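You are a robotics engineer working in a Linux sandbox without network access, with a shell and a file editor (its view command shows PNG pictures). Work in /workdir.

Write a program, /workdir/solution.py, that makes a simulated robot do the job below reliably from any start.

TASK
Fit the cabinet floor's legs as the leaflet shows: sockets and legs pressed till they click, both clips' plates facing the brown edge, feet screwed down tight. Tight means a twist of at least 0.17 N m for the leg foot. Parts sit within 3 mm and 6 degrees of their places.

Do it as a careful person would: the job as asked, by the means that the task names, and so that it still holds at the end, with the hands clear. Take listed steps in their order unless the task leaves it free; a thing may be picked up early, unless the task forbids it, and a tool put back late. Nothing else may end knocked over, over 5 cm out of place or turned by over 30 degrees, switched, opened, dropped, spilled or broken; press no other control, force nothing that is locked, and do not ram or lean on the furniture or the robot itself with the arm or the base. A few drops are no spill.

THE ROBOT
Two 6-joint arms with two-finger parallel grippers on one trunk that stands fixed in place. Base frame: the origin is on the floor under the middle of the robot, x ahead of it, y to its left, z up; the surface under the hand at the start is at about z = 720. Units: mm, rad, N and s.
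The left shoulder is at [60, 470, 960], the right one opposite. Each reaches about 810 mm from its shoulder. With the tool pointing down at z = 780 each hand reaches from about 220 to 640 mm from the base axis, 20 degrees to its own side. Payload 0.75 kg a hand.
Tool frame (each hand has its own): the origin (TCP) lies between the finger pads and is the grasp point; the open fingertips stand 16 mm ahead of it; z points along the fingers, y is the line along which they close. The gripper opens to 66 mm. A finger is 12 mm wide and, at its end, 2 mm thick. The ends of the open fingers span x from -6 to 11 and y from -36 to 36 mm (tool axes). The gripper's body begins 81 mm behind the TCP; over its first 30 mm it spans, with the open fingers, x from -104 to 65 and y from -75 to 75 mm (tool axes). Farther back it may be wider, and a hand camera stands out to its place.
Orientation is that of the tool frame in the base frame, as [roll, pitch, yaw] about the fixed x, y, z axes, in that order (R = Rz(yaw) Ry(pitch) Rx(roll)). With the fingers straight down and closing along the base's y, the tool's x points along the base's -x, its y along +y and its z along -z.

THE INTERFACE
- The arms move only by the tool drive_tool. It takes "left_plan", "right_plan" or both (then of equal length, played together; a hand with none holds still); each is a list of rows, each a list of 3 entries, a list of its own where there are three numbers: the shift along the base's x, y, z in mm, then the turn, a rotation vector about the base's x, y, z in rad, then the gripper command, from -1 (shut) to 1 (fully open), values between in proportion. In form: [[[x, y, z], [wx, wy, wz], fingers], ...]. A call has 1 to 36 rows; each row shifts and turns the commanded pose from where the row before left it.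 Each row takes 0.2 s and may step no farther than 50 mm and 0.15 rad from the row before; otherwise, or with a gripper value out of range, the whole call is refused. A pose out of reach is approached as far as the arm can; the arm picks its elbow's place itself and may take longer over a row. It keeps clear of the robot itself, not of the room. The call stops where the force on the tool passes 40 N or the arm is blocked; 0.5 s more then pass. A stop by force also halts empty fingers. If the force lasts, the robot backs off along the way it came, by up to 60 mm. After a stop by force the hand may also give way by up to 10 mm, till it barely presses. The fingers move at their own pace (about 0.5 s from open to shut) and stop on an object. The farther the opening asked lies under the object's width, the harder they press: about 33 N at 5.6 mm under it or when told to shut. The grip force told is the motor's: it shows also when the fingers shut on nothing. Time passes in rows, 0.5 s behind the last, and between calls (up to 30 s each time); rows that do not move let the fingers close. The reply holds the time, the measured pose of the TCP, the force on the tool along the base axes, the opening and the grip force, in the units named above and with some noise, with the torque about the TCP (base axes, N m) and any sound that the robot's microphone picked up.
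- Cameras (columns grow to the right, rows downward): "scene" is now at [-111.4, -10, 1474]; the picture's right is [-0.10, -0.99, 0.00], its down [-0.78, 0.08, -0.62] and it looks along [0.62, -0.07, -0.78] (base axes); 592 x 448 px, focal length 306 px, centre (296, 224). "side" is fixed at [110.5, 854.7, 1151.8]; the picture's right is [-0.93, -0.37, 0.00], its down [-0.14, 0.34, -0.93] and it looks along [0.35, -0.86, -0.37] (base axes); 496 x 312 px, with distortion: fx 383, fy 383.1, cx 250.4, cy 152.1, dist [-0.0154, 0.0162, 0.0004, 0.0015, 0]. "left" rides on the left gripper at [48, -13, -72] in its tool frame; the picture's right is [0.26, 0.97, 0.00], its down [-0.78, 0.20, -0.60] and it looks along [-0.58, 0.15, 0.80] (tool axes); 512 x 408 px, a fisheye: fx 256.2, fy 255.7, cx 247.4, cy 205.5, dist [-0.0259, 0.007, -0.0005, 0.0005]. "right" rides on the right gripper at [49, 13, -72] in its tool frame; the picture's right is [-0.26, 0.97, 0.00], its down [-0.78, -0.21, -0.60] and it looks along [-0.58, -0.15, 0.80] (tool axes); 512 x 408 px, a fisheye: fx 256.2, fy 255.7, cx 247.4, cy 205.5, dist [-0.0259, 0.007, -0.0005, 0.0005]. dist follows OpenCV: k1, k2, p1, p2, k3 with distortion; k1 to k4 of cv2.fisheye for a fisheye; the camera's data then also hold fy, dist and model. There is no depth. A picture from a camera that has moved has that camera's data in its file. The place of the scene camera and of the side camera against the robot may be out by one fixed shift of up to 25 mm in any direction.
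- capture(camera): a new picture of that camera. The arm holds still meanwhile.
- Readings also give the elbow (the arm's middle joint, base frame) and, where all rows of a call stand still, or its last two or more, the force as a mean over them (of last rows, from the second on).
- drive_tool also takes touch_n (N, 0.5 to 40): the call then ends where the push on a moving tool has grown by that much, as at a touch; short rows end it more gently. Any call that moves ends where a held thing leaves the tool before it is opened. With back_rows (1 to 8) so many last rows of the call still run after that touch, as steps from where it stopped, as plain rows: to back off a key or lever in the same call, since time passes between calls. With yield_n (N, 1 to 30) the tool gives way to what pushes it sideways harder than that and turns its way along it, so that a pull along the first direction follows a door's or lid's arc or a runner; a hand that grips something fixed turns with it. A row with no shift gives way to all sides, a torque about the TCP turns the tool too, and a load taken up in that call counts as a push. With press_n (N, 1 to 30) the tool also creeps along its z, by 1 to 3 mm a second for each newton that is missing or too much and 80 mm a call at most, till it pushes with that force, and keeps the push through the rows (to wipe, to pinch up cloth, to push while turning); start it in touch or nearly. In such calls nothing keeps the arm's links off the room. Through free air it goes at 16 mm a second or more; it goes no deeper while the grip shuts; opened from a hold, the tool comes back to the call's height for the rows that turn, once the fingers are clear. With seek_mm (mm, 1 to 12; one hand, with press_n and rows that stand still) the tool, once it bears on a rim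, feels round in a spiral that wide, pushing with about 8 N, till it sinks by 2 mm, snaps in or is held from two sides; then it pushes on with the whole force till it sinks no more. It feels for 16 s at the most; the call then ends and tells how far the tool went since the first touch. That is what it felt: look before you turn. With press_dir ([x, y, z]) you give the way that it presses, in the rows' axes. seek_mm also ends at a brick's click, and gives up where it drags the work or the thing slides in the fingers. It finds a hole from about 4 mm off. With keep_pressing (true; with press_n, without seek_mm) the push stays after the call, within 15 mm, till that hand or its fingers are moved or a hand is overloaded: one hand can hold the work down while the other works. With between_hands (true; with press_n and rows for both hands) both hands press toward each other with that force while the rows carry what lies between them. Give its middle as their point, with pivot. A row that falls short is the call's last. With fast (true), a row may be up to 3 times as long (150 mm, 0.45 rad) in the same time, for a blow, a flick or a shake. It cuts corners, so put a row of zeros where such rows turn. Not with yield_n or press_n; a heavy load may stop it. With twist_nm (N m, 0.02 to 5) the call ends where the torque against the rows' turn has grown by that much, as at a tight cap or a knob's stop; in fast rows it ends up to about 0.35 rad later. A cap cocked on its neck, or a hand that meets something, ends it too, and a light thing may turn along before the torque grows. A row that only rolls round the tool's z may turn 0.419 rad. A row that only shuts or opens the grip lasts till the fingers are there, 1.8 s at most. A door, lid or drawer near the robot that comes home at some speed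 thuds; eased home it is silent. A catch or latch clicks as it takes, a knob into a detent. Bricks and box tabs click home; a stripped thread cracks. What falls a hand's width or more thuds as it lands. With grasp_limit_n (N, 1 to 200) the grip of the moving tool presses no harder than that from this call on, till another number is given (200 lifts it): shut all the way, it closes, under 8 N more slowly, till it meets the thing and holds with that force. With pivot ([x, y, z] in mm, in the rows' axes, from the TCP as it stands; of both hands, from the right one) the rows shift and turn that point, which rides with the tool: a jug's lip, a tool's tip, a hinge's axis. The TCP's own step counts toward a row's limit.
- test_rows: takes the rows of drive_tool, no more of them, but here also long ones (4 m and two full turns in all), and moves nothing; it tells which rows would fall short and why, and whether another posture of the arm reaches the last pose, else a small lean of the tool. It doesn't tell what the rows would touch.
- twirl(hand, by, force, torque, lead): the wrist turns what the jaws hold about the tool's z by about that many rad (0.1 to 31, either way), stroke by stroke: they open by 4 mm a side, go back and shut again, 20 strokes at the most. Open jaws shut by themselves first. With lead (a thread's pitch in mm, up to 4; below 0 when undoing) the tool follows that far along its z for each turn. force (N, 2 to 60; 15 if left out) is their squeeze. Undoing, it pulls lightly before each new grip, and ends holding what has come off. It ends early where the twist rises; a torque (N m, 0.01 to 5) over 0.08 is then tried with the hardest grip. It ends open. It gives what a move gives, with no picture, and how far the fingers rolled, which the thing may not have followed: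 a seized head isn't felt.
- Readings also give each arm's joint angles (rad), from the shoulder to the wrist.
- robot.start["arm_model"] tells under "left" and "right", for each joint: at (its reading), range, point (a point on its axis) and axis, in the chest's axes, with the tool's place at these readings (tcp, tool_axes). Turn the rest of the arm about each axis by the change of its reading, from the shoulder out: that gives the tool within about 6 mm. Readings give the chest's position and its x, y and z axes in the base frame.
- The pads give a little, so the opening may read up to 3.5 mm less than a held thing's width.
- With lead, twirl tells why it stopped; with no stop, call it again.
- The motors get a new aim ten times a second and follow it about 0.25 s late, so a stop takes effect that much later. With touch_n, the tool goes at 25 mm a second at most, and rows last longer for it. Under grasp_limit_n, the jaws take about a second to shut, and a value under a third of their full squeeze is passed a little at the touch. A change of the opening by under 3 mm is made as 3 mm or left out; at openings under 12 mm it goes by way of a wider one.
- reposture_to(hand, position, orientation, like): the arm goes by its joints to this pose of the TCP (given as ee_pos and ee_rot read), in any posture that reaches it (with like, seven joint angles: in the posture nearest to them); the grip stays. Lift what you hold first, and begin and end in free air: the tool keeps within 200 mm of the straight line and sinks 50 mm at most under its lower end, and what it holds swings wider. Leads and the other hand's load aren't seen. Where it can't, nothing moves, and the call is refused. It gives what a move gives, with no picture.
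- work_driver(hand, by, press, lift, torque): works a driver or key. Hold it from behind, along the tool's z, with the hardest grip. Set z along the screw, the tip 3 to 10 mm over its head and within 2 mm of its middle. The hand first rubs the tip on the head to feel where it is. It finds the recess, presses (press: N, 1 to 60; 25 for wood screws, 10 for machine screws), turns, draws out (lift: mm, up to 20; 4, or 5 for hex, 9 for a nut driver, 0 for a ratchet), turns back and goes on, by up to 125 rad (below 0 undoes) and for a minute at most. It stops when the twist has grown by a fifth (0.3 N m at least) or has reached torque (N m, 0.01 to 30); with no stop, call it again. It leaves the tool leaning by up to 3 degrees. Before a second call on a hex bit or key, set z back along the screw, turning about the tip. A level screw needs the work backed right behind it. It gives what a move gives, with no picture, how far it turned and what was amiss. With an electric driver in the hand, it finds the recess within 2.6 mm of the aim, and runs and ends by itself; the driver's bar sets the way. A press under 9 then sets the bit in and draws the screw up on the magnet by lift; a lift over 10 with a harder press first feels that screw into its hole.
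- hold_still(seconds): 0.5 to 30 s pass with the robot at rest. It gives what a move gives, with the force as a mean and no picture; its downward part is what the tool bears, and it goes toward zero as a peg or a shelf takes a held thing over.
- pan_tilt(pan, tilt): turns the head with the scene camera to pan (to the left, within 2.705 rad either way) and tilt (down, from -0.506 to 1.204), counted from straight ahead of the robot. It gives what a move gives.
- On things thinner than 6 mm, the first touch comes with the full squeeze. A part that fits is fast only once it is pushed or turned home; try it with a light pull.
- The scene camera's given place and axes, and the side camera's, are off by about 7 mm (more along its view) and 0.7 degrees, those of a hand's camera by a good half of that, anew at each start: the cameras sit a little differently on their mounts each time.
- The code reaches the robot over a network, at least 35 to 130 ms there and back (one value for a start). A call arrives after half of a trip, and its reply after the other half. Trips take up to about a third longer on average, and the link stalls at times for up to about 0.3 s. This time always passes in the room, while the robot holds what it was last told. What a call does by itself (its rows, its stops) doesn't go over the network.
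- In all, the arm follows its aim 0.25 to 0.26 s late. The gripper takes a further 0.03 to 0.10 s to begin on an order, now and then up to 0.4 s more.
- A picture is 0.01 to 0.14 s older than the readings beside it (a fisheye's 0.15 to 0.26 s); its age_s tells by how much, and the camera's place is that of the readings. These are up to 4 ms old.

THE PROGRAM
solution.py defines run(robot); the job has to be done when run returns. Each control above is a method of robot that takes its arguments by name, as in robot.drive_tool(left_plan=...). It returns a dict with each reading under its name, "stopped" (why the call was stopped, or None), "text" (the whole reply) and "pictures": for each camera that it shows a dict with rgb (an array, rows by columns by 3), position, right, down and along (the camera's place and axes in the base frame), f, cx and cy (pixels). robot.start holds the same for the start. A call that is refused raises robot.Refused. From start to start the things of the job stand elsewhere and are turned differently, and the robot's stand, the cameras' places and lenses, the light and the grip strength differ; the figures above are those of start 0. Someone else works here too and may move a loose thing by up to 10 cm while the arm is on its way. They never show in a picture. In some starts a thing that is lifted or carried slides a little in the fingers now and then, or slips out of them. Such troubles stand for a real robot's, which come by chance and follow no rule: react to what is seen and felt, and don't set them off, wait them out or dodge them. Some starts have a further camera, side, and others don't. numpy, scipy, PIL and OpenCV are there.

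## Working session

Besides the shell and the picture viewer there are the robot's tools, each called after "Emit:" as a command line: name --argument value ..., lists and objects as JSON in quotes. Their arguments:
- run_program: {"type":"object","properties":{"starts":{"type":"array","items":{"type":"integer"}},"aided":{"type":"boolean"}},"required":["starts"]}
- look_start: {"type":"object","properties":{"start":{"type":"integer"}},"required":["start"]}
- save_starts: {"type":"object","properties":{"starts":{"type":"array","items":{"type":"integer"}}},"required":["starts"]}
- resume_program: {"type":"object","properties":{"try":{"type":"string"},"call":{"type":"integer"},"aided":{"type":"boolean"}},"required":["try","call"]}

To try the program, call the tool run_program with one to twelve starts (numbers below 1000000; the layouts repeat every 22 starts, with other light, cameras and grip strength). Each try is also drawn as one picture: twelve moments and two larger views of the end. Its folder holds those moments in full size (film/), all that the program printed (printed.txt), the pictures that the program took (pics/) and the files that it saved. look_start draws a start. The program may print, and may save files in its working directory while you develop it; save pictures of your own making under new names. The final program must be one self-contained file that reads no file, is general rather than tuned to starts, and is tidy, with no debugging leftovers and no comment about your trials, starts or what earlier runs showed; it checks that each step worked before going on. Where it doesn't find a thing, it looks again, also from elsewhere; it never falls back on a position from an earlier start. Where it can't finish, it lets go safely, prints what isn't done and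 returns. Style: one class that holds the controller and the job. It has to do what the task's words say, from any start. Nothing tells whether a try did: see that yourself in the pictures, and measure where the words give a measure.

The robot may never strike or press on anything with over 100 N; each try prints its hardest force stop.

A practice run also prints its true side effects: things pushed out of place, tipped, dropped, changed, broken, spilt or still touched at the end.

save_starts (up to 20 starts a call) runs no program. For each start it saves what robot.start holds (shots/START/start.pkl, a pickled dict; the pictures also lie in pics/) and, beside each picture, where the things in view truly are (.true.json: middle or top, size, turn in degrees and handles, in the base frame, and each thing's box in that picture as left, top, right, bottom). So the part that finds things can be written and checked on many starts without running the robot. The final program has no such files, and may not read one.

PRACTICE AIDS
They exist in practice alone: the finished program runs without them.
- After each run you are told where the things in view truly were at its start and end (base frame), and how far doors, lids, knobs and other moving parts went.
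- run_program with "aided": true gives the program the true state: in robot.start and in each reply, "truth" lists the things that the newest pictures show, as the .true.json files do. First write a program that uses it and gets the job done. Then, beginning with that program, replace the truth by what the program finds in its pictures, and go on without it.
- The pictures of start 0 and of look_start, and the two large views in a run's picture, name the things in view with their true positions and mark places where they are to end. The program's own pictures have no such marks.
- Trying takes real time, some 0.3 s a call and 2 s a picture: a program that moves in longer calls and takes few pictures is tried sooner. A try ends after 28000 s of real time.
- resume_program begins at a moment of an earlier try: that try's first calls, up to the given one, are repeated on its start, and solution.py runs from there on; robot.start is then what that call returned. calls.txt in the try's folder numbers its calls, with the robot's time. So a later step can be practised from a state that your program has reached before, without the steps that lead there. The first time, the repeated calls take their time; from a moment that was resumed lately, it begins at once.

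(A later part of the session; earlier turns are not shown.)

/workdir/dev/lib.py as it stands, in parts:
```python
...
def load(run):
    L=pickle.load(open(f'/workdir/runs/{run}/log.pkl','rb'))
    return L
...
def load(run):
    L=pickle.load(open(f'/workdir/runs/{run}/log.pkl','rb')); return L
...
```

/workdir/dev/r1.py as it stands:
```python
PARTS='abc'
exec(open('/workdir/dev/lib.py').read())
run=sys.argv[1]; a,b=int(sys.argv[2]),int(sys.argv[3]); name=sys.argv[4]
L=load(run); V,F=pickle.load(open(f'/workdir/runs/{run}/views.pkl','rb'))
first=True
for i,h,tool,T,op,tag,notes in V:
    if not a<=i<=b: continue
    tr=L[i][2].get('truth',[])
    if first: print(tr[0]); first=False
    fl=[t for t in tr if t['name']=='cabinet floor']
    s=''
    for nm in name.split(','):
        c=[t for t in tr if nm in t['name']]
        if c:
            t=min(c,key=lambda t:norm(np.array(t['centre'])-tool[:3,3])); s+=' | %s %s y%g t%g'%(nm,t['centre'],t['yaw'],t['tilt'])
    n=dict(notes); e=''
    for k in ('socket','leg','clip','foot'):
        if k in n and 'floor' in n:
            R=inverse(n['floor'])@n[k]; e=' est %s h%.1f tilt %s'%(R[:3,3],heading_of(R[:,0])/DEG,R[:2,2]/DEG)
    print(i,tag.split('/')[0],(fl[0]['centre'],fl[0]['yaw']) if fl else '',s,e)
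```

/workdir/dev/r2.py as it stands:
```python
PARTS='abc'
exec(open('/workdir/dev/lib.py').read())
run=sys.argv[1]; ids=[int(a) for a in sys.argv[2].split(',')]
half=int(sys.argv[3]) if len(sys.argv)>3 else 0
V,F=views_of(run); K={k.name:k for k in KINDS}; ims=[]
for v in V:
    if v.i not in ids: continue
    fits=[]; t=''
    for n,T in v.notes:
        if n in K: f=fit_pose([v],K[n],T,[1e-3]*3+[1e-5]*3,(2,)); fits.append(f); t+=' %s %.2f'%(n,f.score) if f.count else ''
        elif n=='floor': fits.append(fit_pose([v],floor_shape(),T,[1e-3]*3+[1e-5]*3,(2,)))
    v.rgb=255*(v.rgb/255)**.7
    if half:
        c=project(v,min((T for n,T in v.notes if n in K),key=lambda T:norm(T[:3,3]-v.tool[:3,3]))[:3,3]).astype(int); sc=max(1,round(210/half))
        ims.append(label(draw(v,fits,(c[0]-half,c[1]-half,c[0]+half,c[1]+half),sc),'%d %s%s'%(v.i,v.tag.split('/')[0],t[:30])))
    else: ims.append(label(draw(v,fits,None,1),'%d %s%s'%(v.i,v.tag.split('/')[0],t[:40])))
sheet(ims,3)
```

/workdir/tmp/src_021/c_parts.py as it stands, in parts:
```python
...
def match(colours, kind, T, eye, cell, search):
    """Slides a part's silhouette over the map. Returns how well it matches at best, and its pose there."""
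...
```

```bash
cd /workdir; cat > dev/s1.py <<'EOF'
import sys,re
run=sys.argv[1]; kinds=sys.argv[2]
for s in sys.argv[3:]:
    cur=None; line=''
    for l in open(f'/workdir/runs/{run}_start{s}/out.txt'):
        m=re.match(r'\[(\d+)\]\s+(.*)',l)
        if not m: continue
        i,t=m.groups(); t=re.sub(r'\s+',' ',t).replace('[ ','[').replace(' ]',']')
        if t.startswith('=='): cur=t.split()[1:3]
        if not cur or cur[0] not in kinds: continue
        v=lambda k=0:[float(x) for x in re.findall(r'\[([^\]]*)\]',t)[k].split()]
        if t.startswith('insert '): print(f'S{s} [{i}]',*cur,t[7:])
        if t.startswith('home'): line='   [%s] n%s (%.1f %.1f %.1f)'%(i,t.split()[1],*v())
        if t.startswith('sink'): line+=' > (%.1f %.1f %.1f)F%.0f'%(*v(),v(1)[2])
        if t.startswith('push 0') and line or t.startswith('inserted') and line: print(line,'IN' if t.startswith('ins') else ''); line=''
        if t.startswith('push') and 'snap' in t: print('      snap',t.split()[1])
        if t.startswith('push 34') and 'snap' not in t: print('      NOSNAP',t)
EOF
python3 dev/s1.py 021 socket 0 2 3 4 5 7 8 9 10
```

```text
S0 [81] socket 3 head -1 lean 10 strain 0.0
   [86] n2 (0.1 0.2 -0.9) > (-0.3 -0.0 -2.2)F5 > (-0.1 0.5 -3.7)F8 IN
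      snap 16
S0 [110] socket 1 head -251 lean 5 strain 0.0
   [118] n3 (-0.6 -0.1 0.8) > (-0.3 -0.1 -2.6)F4 > (-0.1 -0.1 -4.2)F7 IN
      snap 21
S0 [144] socket 2 head -18 lean 20 strain 0.2
   [151] n2 (-0.2 0.3 -0.1) > (0.0 0.2 -2.3)F6 > (-0.2 -0.1 -3.2)F7 IN
      snap 21
S0 [179] socket 0 head -31 lean 1 strain 0.0
   [189] n7 (-0.2 -0.2 0.3) > (-0.0 -0.4 -2.1)F7 > (-0.1 -0.1 -4.2)F8 IN
      snap 16
S2 [113] socket 3 head -182 lean 20 strain 0.3
   [123] n2 (-0.5 0.3 -0.0) > (-0.6 1.2 0.1)F4 > (-0.3 1.2 -0.2)F6 
   [134] n6 (0.6 -0.0 1.0) > (-0.1 0.9 -1.0)F4 > (-0.1 0.8 -1.6)F7 > (0.2 1.0 -3.4)F9 IN
      snap 26
S2 [160] socket 1 head 1 lean 1 strain 0.0
   [164] n1 (-0.3 -0.2 0.9) > (-0.5 -0.3 -2.1)F4 > (-0.3 0.1 -4.5)F5 IN
      snap 21
S2 [205] socket 2 head -91 lean 31 strain 1.3
   [215] n7 (-1.1 -0.3 -1.1) > (-0.4 -0.1 -1.8)F6 > (-0.5 -0.2 -2.3)F7 > (-0.5 -0.3 -3.7)F10 IN
      snap 16
S2 [239] socket 0 head -28 lean 10 strain 0.0
   [245] n3 (-0.5 0.1 -0.6) > (-0.2 -0.1 -2.2)F4 > (-0.1 -0.2 -3.6)F6 IN
      snap 16
S3 [81] socket 3 head 46 lean 30 strain 0.3
   [89] n5 (0.5 -0.2 -0.0) > (3.5 1.8 1.8)F6 > (4.0 2.3 1.8)F7 
   [100] n4 (-0.2 -0.3 -0.9) > (0.1 0.8 -0.7)F6 > (1.4 1.3 -0.9)F7 
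   [108] n3 (0.3 -0.2 0.4) > (2.2 1.2 2.1)F5 
   [115] n3 (0.2 0.3 -0.4) > (1.4 0.9 -0.5)F4 > (2.3 1.2 -0.7)F7 
   [127] n7 (-0.0 -1.6 -0.4) > (0.9 -0.2 -0.6)F4 > (1.7 0.1 -1.1)F9 
   [136] n4 (0.3 0.3 0.5) > (1.1 1.6 -1.1)F5 > (1.1 1.9 -1.6)F6 > (1.4 2.1 -2.6)F8 IN
      snap 34
S3 [164] socket 1 head -1 lean 10 strain 0.0
   [171] n4 (-0.0 0.3 -0.9) > (-0.2 0.8 -2.7)F7 > (-0.3 1.1 -4.2)F11 IN
      snap 16
S3 [196] socket 2 head 1 lean 19 strain 0.1
   [204] n3 (-0.0 -0.4 -0.2) > (0.6 -0.6 -1.1)F6 > (0.5 -0.5 -2.5)F6 > (1.1 -0.8 -4.2)F9 IN
      snap 21
S3 [229] socket 0 head 23 lean 50 strain 0.0
   [233] n1 (0.0 -0.1 1.0) > (2.1 0.5 -0.9)F8 > (2.3 0.3 -1.5)F10 > (2.9 0.0 -2.2)F16 
   [245] n6 (-0.5 -0.3 -0.1) > (0.9 -0.6 -1.1)F9 > (2.0 -0.4 -1.1)F12 
   [252] n2 (-0.0 -0.3 0.8) > (0.1 -0.6 -0.3)F8 > (0.8 -0.8 -0.5)F15 
   [264] n7 (0.7 -0.6 -0.5) > (1.7 -1.1 -0.2)F8 > (2.1 -1.2 -0.4)F15 
   [273] n4 (-0.0 0.2 -0.6) > (1.0 -0.1 -0.2)F9 > (1.3 -0.2 -0.4)F14 
   [283] n5 (-0.1 -0.6 -0.4) > (0.5 0.4 -0.7)F9 > (1.4 0.0 -0.8)F14 
S3 [311] socket 0 head -176 lean 11 strain 0.0
   [316] n2 (-0.1 -0.1 -0.8) > (-0.2 -0.0 -3.6)F2 IN
      snap 21
S4 [82] socket 3 head 14 lean 20 strain 0.1
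   [86] n1 (0.3 -0.3 0.1) > (-0.2 0.2 -2.3)F5 > (-0.1 0.8 -4.0)F7 IN
      snap 21
S4 [164] socket 1 head 31 lean 10 strain 0.0
   [170] n3 (0.2 -0.4 -0.0) > (0.2 -0.3 -2.1)F5 > (0.3 0.2 -3.3)F6 IN
      snap 21
S4 [195] socket 2 head -29 lean 10 strain 0.0
   [200] n2 (0.1 0.4 -1.0) > (-0.0 1.6 -2.4)F5 > (-0.1 0.8 -4.4)F8 IN
      snap 21
S4 [224] socket 0 head -186 lean 0 strain 0.0
   [230] n3 (-0.2 0.6 -0.6) > (-0.5 0.5 -2.3)F6 > (-0.5 0.3 -4.4)F8 IN
      snap 16
S5 [82] socket 3 head 11 lean 40 strain 0.9
   [94] n7 (0.4 -0.6 -0.5) > (2.4 -0.7 -0.0)F5 > (2.3 -0.0 -0.9)F6 
   [105] n4 (0.2 -0.4 0.1) > (0.7 0.7 -0.8)F3 > (1.6 0.7 -1.2)F6 
   [118] n4 (-0.2 -0.5 -0.1) > (0.1 1.1 -0.9)F3 > (3.3 1.6 -1.3)F4 > (3.9 1.7 -1.4)F6 
   [132] n6 (0.1 -0.7 -0.2) > (0.7 0.5 -0.6)F3 > (2.0 0.8 -1.0)F4 
   [143] n2 (-0.1 0.1 -0.5) > (2.0 0.5 -0.7)F2 > (2.9 0.9 -0.7)F5 
   [157] n7 (-0.0 0.6 0.0) > (0.1 1.6 -1.2)F4 > (0.6 1.6 -1.8)F4 > (1.5 2.1 -2.6)F6 IN
      snap 26
S5 [182] socket 1 head 46 lean 10 strain 0.0
   [192] n7 (0.1 0.8 1.2) > (-0.4 0.3 -1.8)F4 > (-0.0 0.3 -3.8)F8 IN
      snap 16
S5 [294] socket 2 head -173 lean 24 strain 0.0
   [301] n4 (-0.1 0.4 -0.4) > (-0.5 0.6 -1.7)F5 > (-0.3 0.6 -4.2)F7 IN
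      snap 21
S5 [326] socket 0 head -100 lean 40 strain 0.0
   [333] n4 (-0.2 0.4 -0.3) > (-0.0 0.1 -3.2)F4 IN
      snap 16
S7 [132] socket 3 head -30 lean 20 strain 1.1
   [142] n3 (-0.2 0.4 0.4) > (0.7 1.0 -0.5)F4 > (0.8 0.6 -2.4)F7 > (1.2 0.8 -2.7)F8 IN
      snap 21
S7 [167] socket 1 head 7 lean 10 strain 0.0
   [175] n3 (0.6 -0.1 -0.6) > (0.4 0.1 -2.1)F5 > (0.4 0.6 -4.4)F8 IN
      snap 26
S7 [202] socket 2 head 66 lean 1 strain 0.2
   [212] n7 (1.9 0.2 1.3) > (0.4 -0.1 -1.3)F4 > (0.4 0.0 -2.7)F7 IN
      snap 21
S7 [237] socket 0 head -17 lean 0 strain 0.0
   [244] n4 (-0.1 0.5 -0.6) > (0.1 0.7 -2.8)F6 IN
      snap 16
S8 [90] socket 3 head 12 lean 10 strain 0.0
   [96] n3 (0.2 0.0 -0.2) > (-0.5 -0.1 -2.5)F5 > (-0.3 0.2 -4.2)F8 IN
      snap 21
S8 [123] socket 1 head 14 lean 2 strain 0.0
   [131] n5 (0.1 -0.4 0.7) > (0.0 -0.3 -2.6)F4 > (-0.0 0.0 -3.7)F5 IN
      snap 21
S8 [155] socket 2 head 21 lean 20 strain 1.0
   [160] n2 (-0.1 -0.0 -0.2) > (1.4 0.3 -0.6)F4 > (1.6 0.2 -1.2)F4 > (1.8 -0.1 -3.4)F7 IN
      snap 21
S8 [192] socket 0 head -61 lean 1 strain 0.0
   [197] n2 (0.3 -0.3 -0.9) > (0.1 -0.2 -2.4)F7 > (0.1 -0.5 -3.7)F8 IN
      snap 16
S9 [83] socket 3 head -254 lean 20 strain 1.2
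   [93] n7 (0.6 -0.9 1.4) > (1.2 -0.1 -1.2)F3 > (1.2 0.5 -3.4)F5 IN
      snap 21
S9 [135] socket 1 head -30 lean 29 strain 0.0
   [145] n7 (-0.4 0.2 0.1) > (0.2 0.3 -2.3)F5 > (0.1 0.4 -4.2)F8 IN
      snap 21
S9 [171] socket 2 head -42 lean 30 strain 0.3
   [180] n6 (-0.6 0.5 -0.1) > (-0.3 -0.1 -1.7)F4 > (1.1 -0.7 -1.8)F7 > (1.4 -0.8 -3.2)F9 IN
      snap 21
S9 [204] socket 0 head 27 lean 10 strain 0.1
   [214] n7 (0.5 0.6 0.9) > (0.1 0.6 -2.5)F5 > (-0.1 0.6 -3.8)F6 IN
      snap 16
S10 [119] socket 3 head 37 lean 29 strain 0.2
   [126] n2 (0.3 -0.2 -0.0) > (0.9 1.3 -1.6)F4 > (1.6 1.6 -2.1)F9 > (2.6 2.1 -4.1)F7 IN
      snap 26
S10 [154] socket 1 head 0 lean 11 strain 0.0
   [158] n1 (0.4 -0.2 0.5) > (0.1 0.1 -2.1)F6 > (0.2 0.4 -3.2)F7 IN
      snap 21
S10 [182] socket 2 head -48 lean 21 strain 0.1
   [188] n3 (-0.0 0.2 1.2) > (-0.5 0.4 -1.5)F5 > (-0.3 0.0 -2.4)F6 > (0.7 -0.6 -4.0)F8 IN
      snap 30
S10 [213] socket 0 head 1 lean 0 strain 0.0
   [220] n4 (-0.3 0.5 -0.1) > (-0.0 0.9 -2.7)F6 > (0.1 0.4 -4.5)F8 IN
      snap 21
```

```bash
cd /workdir; cat > dev/s2.py <<'EOF'
import sys,re,pickle,numpy as np
np.set_printoptions(precision=1,suppress=True)
run=sys.argv[1]
for s in sys.argv[3:]:
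    L=pickle.load(open(f'/workdir/runs/{run}_start{s}/log.pkl','rb')); cur=None; n=0
    for l in open(f'/workdir/runs/{run}_start{s}/out.txt'):
        m=re.match(r'\[(\d+)\]\s+(.*)',l)
        if not m: continue
        i,t=m.groups(); i=int(i); t=re.sub(r'\s+',' ',t).replace('[ ','[').replace(' ]',']')
        if t.startswith('=='): cur=t.split()[1:3]
        if cur!=['socket',sys.argv[2]]: continue
        if t.startswith('insert '): print('S'+s,t)
        if t.startswith('floor'): fl=t
        if t.startswith(('home','sink 7')) and n<8:
            n+=1; tr=L[i][2]['truth']; F=[x for x in tr if x['name']=='cabinet floor'][0]; h=int(sys.argv[2]); a=np.radians(F['yaw']+90)
            loc=np.array([4.75+(67.95 if h>1 else -68.35),-139.65 if h%2 else 139.65]); hole=np.array(F['centre'][:2])+np.array([[np.cos(a),-np.sin(a)],[np.sin(a),np.cos(a)]])@loc
            S=min((x for x in tr if 'socket' in x['name']),key=lambda x:np.hypot(*(x['centre'][:2]-hole)))
            print('  ',i,t.split(' F')[0][:34].ljust(34),'true',np.r_[S['centre'][:2]-hole,S['centre'][2]-767.3],'yaw',S['yaw'],'tilt',S['tilt'],F['centre'],F['yaw'], fl[:14] if t[0]=='h' else '')
EOF
python3 dev/s2.py 021 3 12 3 5 6 2 10 7
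```

```text
S12 insert head 64 lean 31 strain 0.1
   89 home 4 [0.33 -0.29 -0.02] 0.2      true [ 1.3 -0.3  0.7] yaw 94.0 tilt 0 [510.0, -10.0, 741.0] -90.0 floor 0.93 60 
   90 sink 7 [1.81 1.14 1.42]            true [ 3.3  0.7 -0.3] yaw 93.0 tilt 0 [510.0, -10.0, 741.0] -90.0 
   98 home 2 [-0.43 -0.25 1.32] 0.4      true [ 0.3 -0.3  2.7] yaw 94.0 tilt 0 [510.0, -10.0, 741.0] -90.0 floor 0.90 67 
   99 sink 7 [1.89 0.8 0.33]             true [-0.1 -0.6 -1.3] yaw 92.0 tilt 1 [511.0, -10.0, 741.0] -89.0 
   108 home 5 [-0.47 0.1 0.32] 0.2        true [-1.1 -0.6  2.7] yaw 94.0 tilt 0 [511.0, -10.0, 741.0] -89.0 floor 0.92 64 
   109 sink 7 [0.15 0.33 0.01]            true [-0.1 -0.6 -0.3] yaw 92.0 tilt 1 [511.0, -10.0, 741.0] -89.0 
   122 home 7 [0.73 -2.37 1.32] 0.9       true [ 0.3 -0.3 -1.3] yaw 92.0 tilt 1 [507.0, -13.0, 741.0] -90.0 floor 0.85 67 
   123 sink 7 [3.55 -0.41 2.66]           true [ 1.3  0.7 -2.3] yaw 92.0 tilt 0 [508.0, -12.0, 741.0] -90.0 
S12 insert head 42 lean 30 strain 0.0
S12 insert head 42 lean 31 strain 0.0
S12 insert head 42 lean 31 strain 0.0
S12 insert head 42 lean 31 strain 0.0
S12 insert head 42 lean 31 strain 0.0
S12 insert head 42 lean 31 strain 0.0
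S12 insert head 42 lean 30 strain 0.0
S12 insert head 30 lean 30 strain 0.0
S12 insert head 11 lean 30 strain 0.1
S12 insert head 25 lean 31 strain 0.1
S3 insert head 46 lean 30 strain 0.3
   89 home 5 [0.45 -0.25 -0.01] 0.1      true [ 1.3 -0.3  0.7] yaw -89.0 tilt 0 [510.0, 40.0, 741.0] -90.0 floor 0.89 30 
   90 sink 7 [3.47 1.82 1.78]            true [4.3 1.7 0.7] yaw -89.0 tilt 1 [510.0, 40.0, 741.0] -90.0 
   100 home 4 [-0.17 -0.33 -0.89] 0.1     true [ 1.3 -0.3  0.7] yaw -89.0 tilt 0 [510.0, 40.0, 741.0] -90.0 floor 0.88 26 
   101 sink 7 [0.09 0.85 -0.66]           true [ 1.3  0.7 -2.3] yaw -89.0 tilt 1 [510.0, 40.0, 741.0] -90.0 
   108 home 3 [0.3 -0.19 0.36] 0.3        true [ 1.3 -1.3  0.7] yaw -89.0 tilt 1 [510.0, 40.0, 741.0] -90.0 floor 0.88 30 
   109 sink 7 [2.21 1.2 2.13]             true [ 3.3 -0.3  0.7] yaw -89.0 tilt 1 [510.0, 40.0, 741.0] -90.0 
   115 home 3 [0.21 0.33 -0.39] 0.3       true [-1.7 -0.3  1.7] yaw -89.0 tilt 1 [510.0, 40.0, 741.0] -90.0 floor 0.88 30 
   116 sink 7 [1.36 0.94 -0.46]           true [-0.7 -0.3 -1.3] yaw -90.0 tilt 1 [510.0, 40.0, 741.0] -90.0 
S5 insert head 11 lean 40 strain 0.9
   94 home 7 [0.36 -0.55 -0.5] 0.1       true [ 1.3 -1.3  0.7] yaw 91.0 tilt 1 [510.0, 90.0, 741.0] -90.0 floor 0.95 67 
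   95 sink 7 [2.37 -0.65 -0.01]          true [ 2.3 -1.3 -1.3] yaw 91.0 tilt 5 [510.0, 90.0, 741.0] -90.0 
   105 home 4 [0.25 -0.44 0.05] 0.2       true [ 0.7 -0.1  1.7] yaw 91.0 tilt 0 [508.0, 89.0, 741.0] -91.0 floor 0.94 79 
   106 sink 7 [0.65 0.65 -0.78]           true [-0.3 -0.1 -1.3] yaw 90.0 tilt 7 [508.0, 89.0, 741.0] -91.0 
   118 home 4 [-0.19 -0.52 -0.09] 0.3     true [ 2.7 -1.1  0.7] yaw 90.0 tilt 0 [508.0, 89.0, 741.0] -91.0 floor 0.95 64 
   119 sink 7 [0.09 1.1 -0.9]             true [ 1.7  0.9 -2.3] yaw 90.0 tilt 3 [508.0, 89.0, 741.0] -91.0 
   132 home 6 [0.07 -0.66 -0.16] 0.3      true [ 1.7 -1.1  1.7] yaw 89.0 tilt 0 [508.0, 89.0, 741.0] -91.0 floor 0.95 61 
   133 sink 7 [0.74 0.47 -0.62]           true [ 1.7  0.9 -1.3] yaw 90.0 tilt 1 [508.0, 89.0, 741.0] -91.0 
S6 insert head 43 lean 29 strain 0.3
   84 home 3 [-0.19 0.23 0.58] 0.1       true [0.3 0.7 2.7] yaw -89.0 tilt 0 [510.0, 40.0, 741.0] -90.0 floor 0.91 31 
   85 sink 7 [0.01 0.39 -1.02]           true [ 0.3  0.7 -1.3] yaw -90.0 tilt 0 [510.0, 40.0, 741.0] -90.0 
S2 insert head -182 lean 20 strain 0.3
   123 home 2 [-0.46 0.32 -0.03] 0.2      true [ 0.3 -0.3  0.7] yaw 90.0 tilt 2 [510.0, -10.0, 741.0] -90.0 floor 0.97 115
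   124 sink 7 [-0.55 1.24 0.09]           true [ 0.3  0.7 -1.3] yaw 90.0 tilt 2 [510.0, -10.0, 741.0] -90.0 
   134 home 6 [0.55 -0.01 1.03] 0.1       true [ 1.3 -0.3  2.7] yaw 90.0 tilt 1 [510.0, -10.0, 741.0] -90.0 floor 0.96 117
   135 sink 7 [-0.07 0.89 -0.97]          true [ 0.3  0.7 -2.3] yaw 90.0 tilt 1 [510.0, -10.0, 741.0] -90.0 
S10 insert head 37 lean 29 strain 0.2
   126 home 2 [0.35 -0.2 -0.03] 0.2       true [ 0.3 -0.3  1.7] yaw 90.0 tilt 0 [510.0, 40.0, 741.0] -90.0 floor 0.89 26 
   127 sink 7 [0.95 1.27 -1.62]           true [ 1.3  0.7 -2.3] yaw 90.0 tilt 0 [510.0, 40.0, 741.0] -90.0 
S7 insert head -30 lean 20 strain 1.1
   142 home 3 [-0.18 0.38 0.44] 0.2       true [0.3 0.7 1.7] yaw -90.0 tilt 1 [460.0, 40.0, 741.0] -90.0 floor 0.92 40 
   143 sink 7 [0.69 0.99 -0.46]           true [ 1.3  0.7 -1.3] yaw -90.0 tilt 1 [460.0, 40.0, 741.0] -90.0 
```

```bash
cd /workdir; grep -l seek_mm dev/*.py; python3 dev/r2.py 021_start12 77,79,85,165,173,181 ; cp tmp/a.png tmp/b.png; python3 dev/r1.py 021_start12 70 260 socket | cut -c1-170
```

```text
{'name': 'toe-kick clip', 'centre': [378.0, 249.0, 739.0], 'size': [40.0, 42.0, 15.0], 'yaw': -108.0, 'tilt': 0, 'foot_top_z': [732.0, 747.0]}
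74 check_hold ([510.0, -10.0, 741.0], -90.0)  | socket [601.0, -318.0, 785.0] y71 t1 
77 find_pegs ([510.0, -10.0, 741.0], -90.0)  | socket [413.0, 36.0, 825.0] y73 t41 
79 find_pegs ([510.0, -10.0, 741.0], -90.0)  | socket [416.0, 34.0, 820.0] y87 t42 
83 check_hold ([510.0, -10.0, 741.0], -90.0)  | socket [584.0, -147.0, 780.0] y94 t2  est [  69.55 -136.58   30.39] h0.4 tilt [-1.62 -1.64]
85 check_hold ([510.0, -10.0, 741.0], -90.0)  | socket [582.0, -152.0, 774.0] y93 t0  est [  65.47 -141.58   25.31] h-0.3 tilt [-0.71  0.01]
94 check_hold ([510.0, -10.0, 741.0], -90.0)  | socket [581.0, -152.0, 769.0] y93 t2  est [  66.22 -141.45   19.91] h-0.1 tilt [0.65 1.42]
96 check_hold ([510.0, -10.0, 741.0], -90.0)  | socket [582.0, -147.0, 773.0] y93 t0  est [  66.45 -137.02   24.64] h-0.1 tilt [-0.47 -0.08]
103 check_hold ([511.0, -10.0, 741.0], -89.0)  | socket [583.0, -150.0, 774.0] y93 t0  est [  66.17 -140.57   24.65] h-0.5 tilt [-0.11 -0.37]
113 check_hold ([508.0, -13.0, 741.0], -90.0)  | socket [583.0, -153.0, 774.0] y93 t1  est [  70.35 -143.05   24.47] h0.4 tilt [-0.36  0.58]
115 check_hold ([508.0, -13.0, 741.0], -90.0)  | socket [580.0, -148.0, 774.0] y93 t0  est [  67.6  -137.09   24.83] h0.0 tilt [-0.14 -0.04]
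126 check_hold ([507.0, -13.0, 741.0], -90.0)  | socket [579.0, -150.0, 771.0] y92 t1  est [  67.82 -139.9    21.41] h-0.5 tilt [0.19 0.74]
135 check_hold ([507.0, -13.0, 741.0], -90.0)  | socket [579.0, -149.0, 774.0] y93 t1  est [  66.45 -138.88   25.56] h-0.2 tilt [-0.03  0.52]
147 check_hold ([506.0, -13.0, 741.0], -90.0)  | socket [448.0, -87.0, 798.0] y-72 t31 
152 take_stock ([506.0, -13.0, 741.0], -90.0)  | socket [460.0, -69.0, 767.0] y-56 t24 
154 take_stock   | socket [533.0, -496.0, 737.0] y-87 t0 
162 check_hold   | socket [532.0, -496.0, 777.0] y-87 t0 
165 find_pegs ([506.0, -13.0, 741.0], -90.0)  | socket [410.0, 40.0, 822.0] y-66 t42 
169 check_hold ([506.0, -13.0, 741.0], -90.0)  | socket [578.0, -150.0, 769.0] y-90 t1  est [  65.39 -135.79   20.86] h-0.2 tilt [0.8  0.51]
171 check_hold ([506.0, -13.0, 741.0], -90.0)  | socket [579.0, -154.0, 768.0] y-90 t0  est [  66.76 -139.86   18.94] h0.0 tilt [0.26 0.23]
173 check_hold ([506.0, -13.0, 741.0], -90.0)  | socket [580.0, -154.0, 774.0] y-90 t0  est [  69.08 -140.04   25.22] h0.2 tilt [0.28 0.37]
181 check_hold ([506.0, -13.0, 741.0], -90.0)  | socket [579.0, -153.0, 772.0] y-90 t1  est [  67.08 -139.39   23.59] h0.1 tilt [1.1  0.67]
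214 check_hold ([487.0, -24.0, 741.0], -96.0)  | socket [582.0, -151.0, 774.0] y-92 t14  est [  69.48 -137.41   24.82] h-1.1 tilt [-10.56  -9.39]
216 check_hold ([487.0, -24.0, 741.0], -96.0)  | socket [577.0, -152.0, 773.0] y-92 t1  est [  65.39 -138.34   23.59] h0.3 tilt [ 0.29 -0.5 ]
228 check_hold ([487.0, -24.0, 741.0], -96.0)  | socket [581.0, -155.0, 769.0] y-92 t1  est [  69.01 -140.48   20.15] h0.1 tilt [0.27 0.63]
230 check_hold ([487.0, -24.0, 741.0], -96.0)  | socket [580.0, -153.0, 771.0] y-92 t0  est [  67.85 -139.42   21.23] h-0.1 tilt [0.19 0.05]
239 check_hold ([487.0, -24.0, 741.0], -96.0)  | socket [581.0, -153.0, 774.0] y-92 t1  est [  68.73 -138.52   24.45] h0.2 tilt [0.33 0.12]
250 check_hold ([487.0, -24.0, 741.0], -96.0)  | socket [579.0, -154.0, 771.0] y-92 t1  est [  66.3  -139.85   21.96] h-0.3 tilt [0.41 0.17]
257 check_hold ([487.0, -24.0, 741.0], -96.0)  | socket [580.0, -154.0, 773.0] y-92 t1  est [  67.76 -140.05   23.56] h0.0 tilt [0.34 0.36]
```

View /workdir/tmp/b.png

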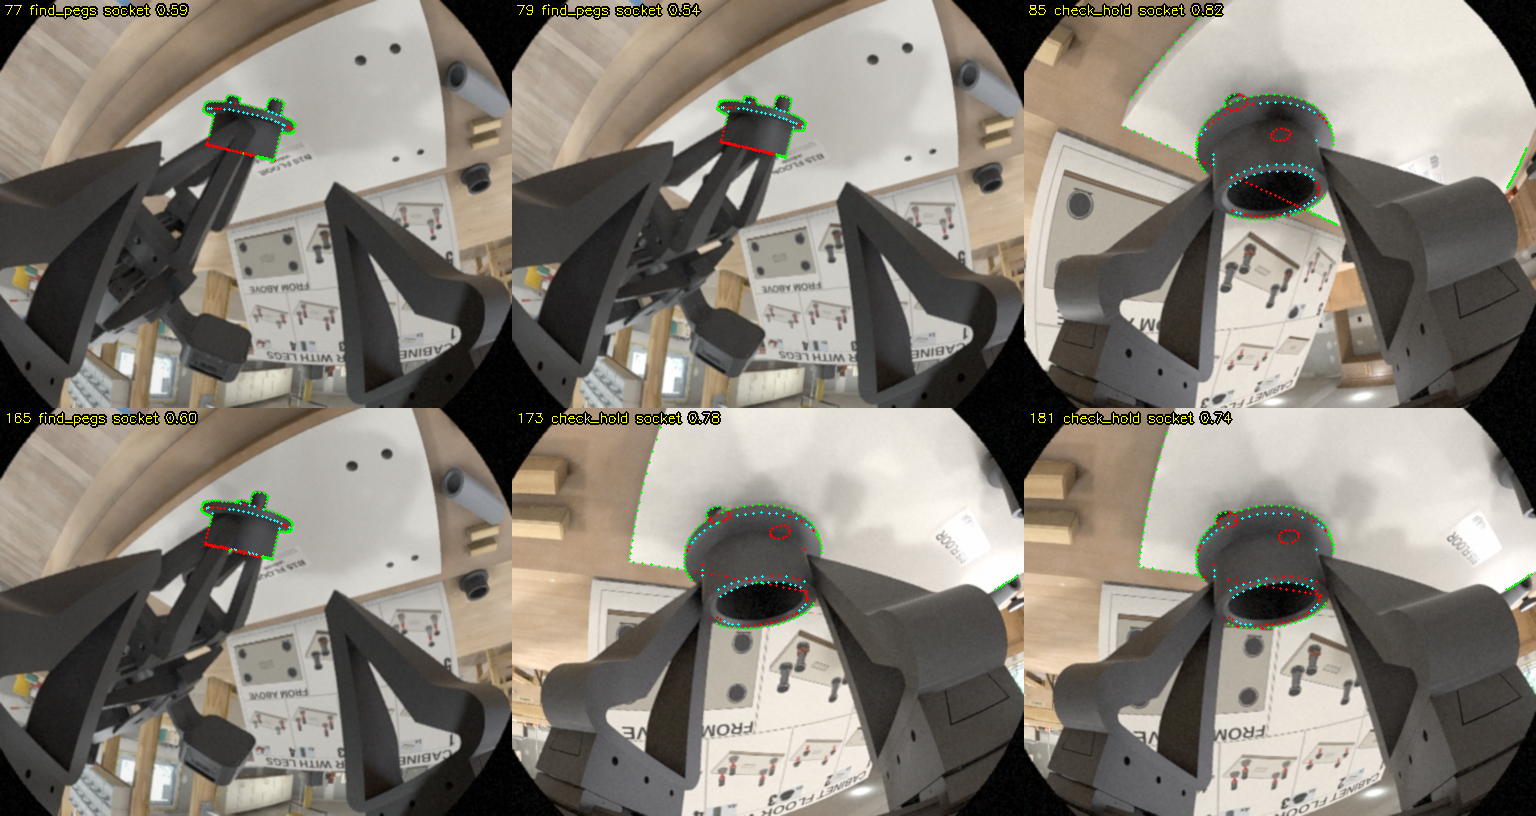

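```bash
cd /workdir; wc -l src/*.py dev/*.py
```

```text
   160 src/a_geom.py
   303 src/b_vision.py
   301 src/c_parts.py
   350 src/d_control.py
    93 src/e_stock.py
   116 src/f_plan.py
   402 src/g_job.py
    25 dev/cal1.py
    27 dev/cal2.py
     8 dev/cal3.py
    45 dev/cal4.py
    20 dev/d1.py
     9 dev/d2.py
    14 dev/d3.py
    30 dev/d4.py
    32 dev/d5.py
    23 dev/d6.py
    25 dev/e1.py
    23 dev/e10.py
    17 dev/e11.py
    25 dev/e12.py
     9 dev/e13.py
    15 dev/e14.py
    18 dev/e15.py
    15 dev/e16.py
    10 dev/e17.py
    25 dev/e2.py
    30 dev/e3.py
    30 dev/e4.py
    48 dev/e5.py
    18 dev/e6.py
    21 dev/e7.py
    21 dev/e8.py
    10 dev/e9.py
    42 dev/fing.py
    18 dev/fr1.py
    12 dev/fr2.py
    16 dev/fr3.py
     2 dev/full.py
     8 dev/full2.py
    39 dev/geo.py
    11 dev/geo2.py
    11 dev/gshape.py
    17 dev/j1.py
     3 dev/j2.py
    11 dev/j3.py
     6 dev/j4.py
    12 dev/j5.py
    45 dev/lib.py
    30 dev/mock.py
    17 dev/mont.py
    18 dev/plot.py
    20 dev/r1.py
    17 dev/r2.py
     8 dev/r3.py
    17 dev/s1.py
    18 dev/s2.py
    29 dev/t1.py
    34 dev/t2.py
    26 dev/t3.py
    10 dev/t4.py
    26 dev/t5.py
    23 dev/wrap.py
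    65 dev/xbase.py
   105 dev/xtra.py
    75 dev/xvis.py
  3109 total
```

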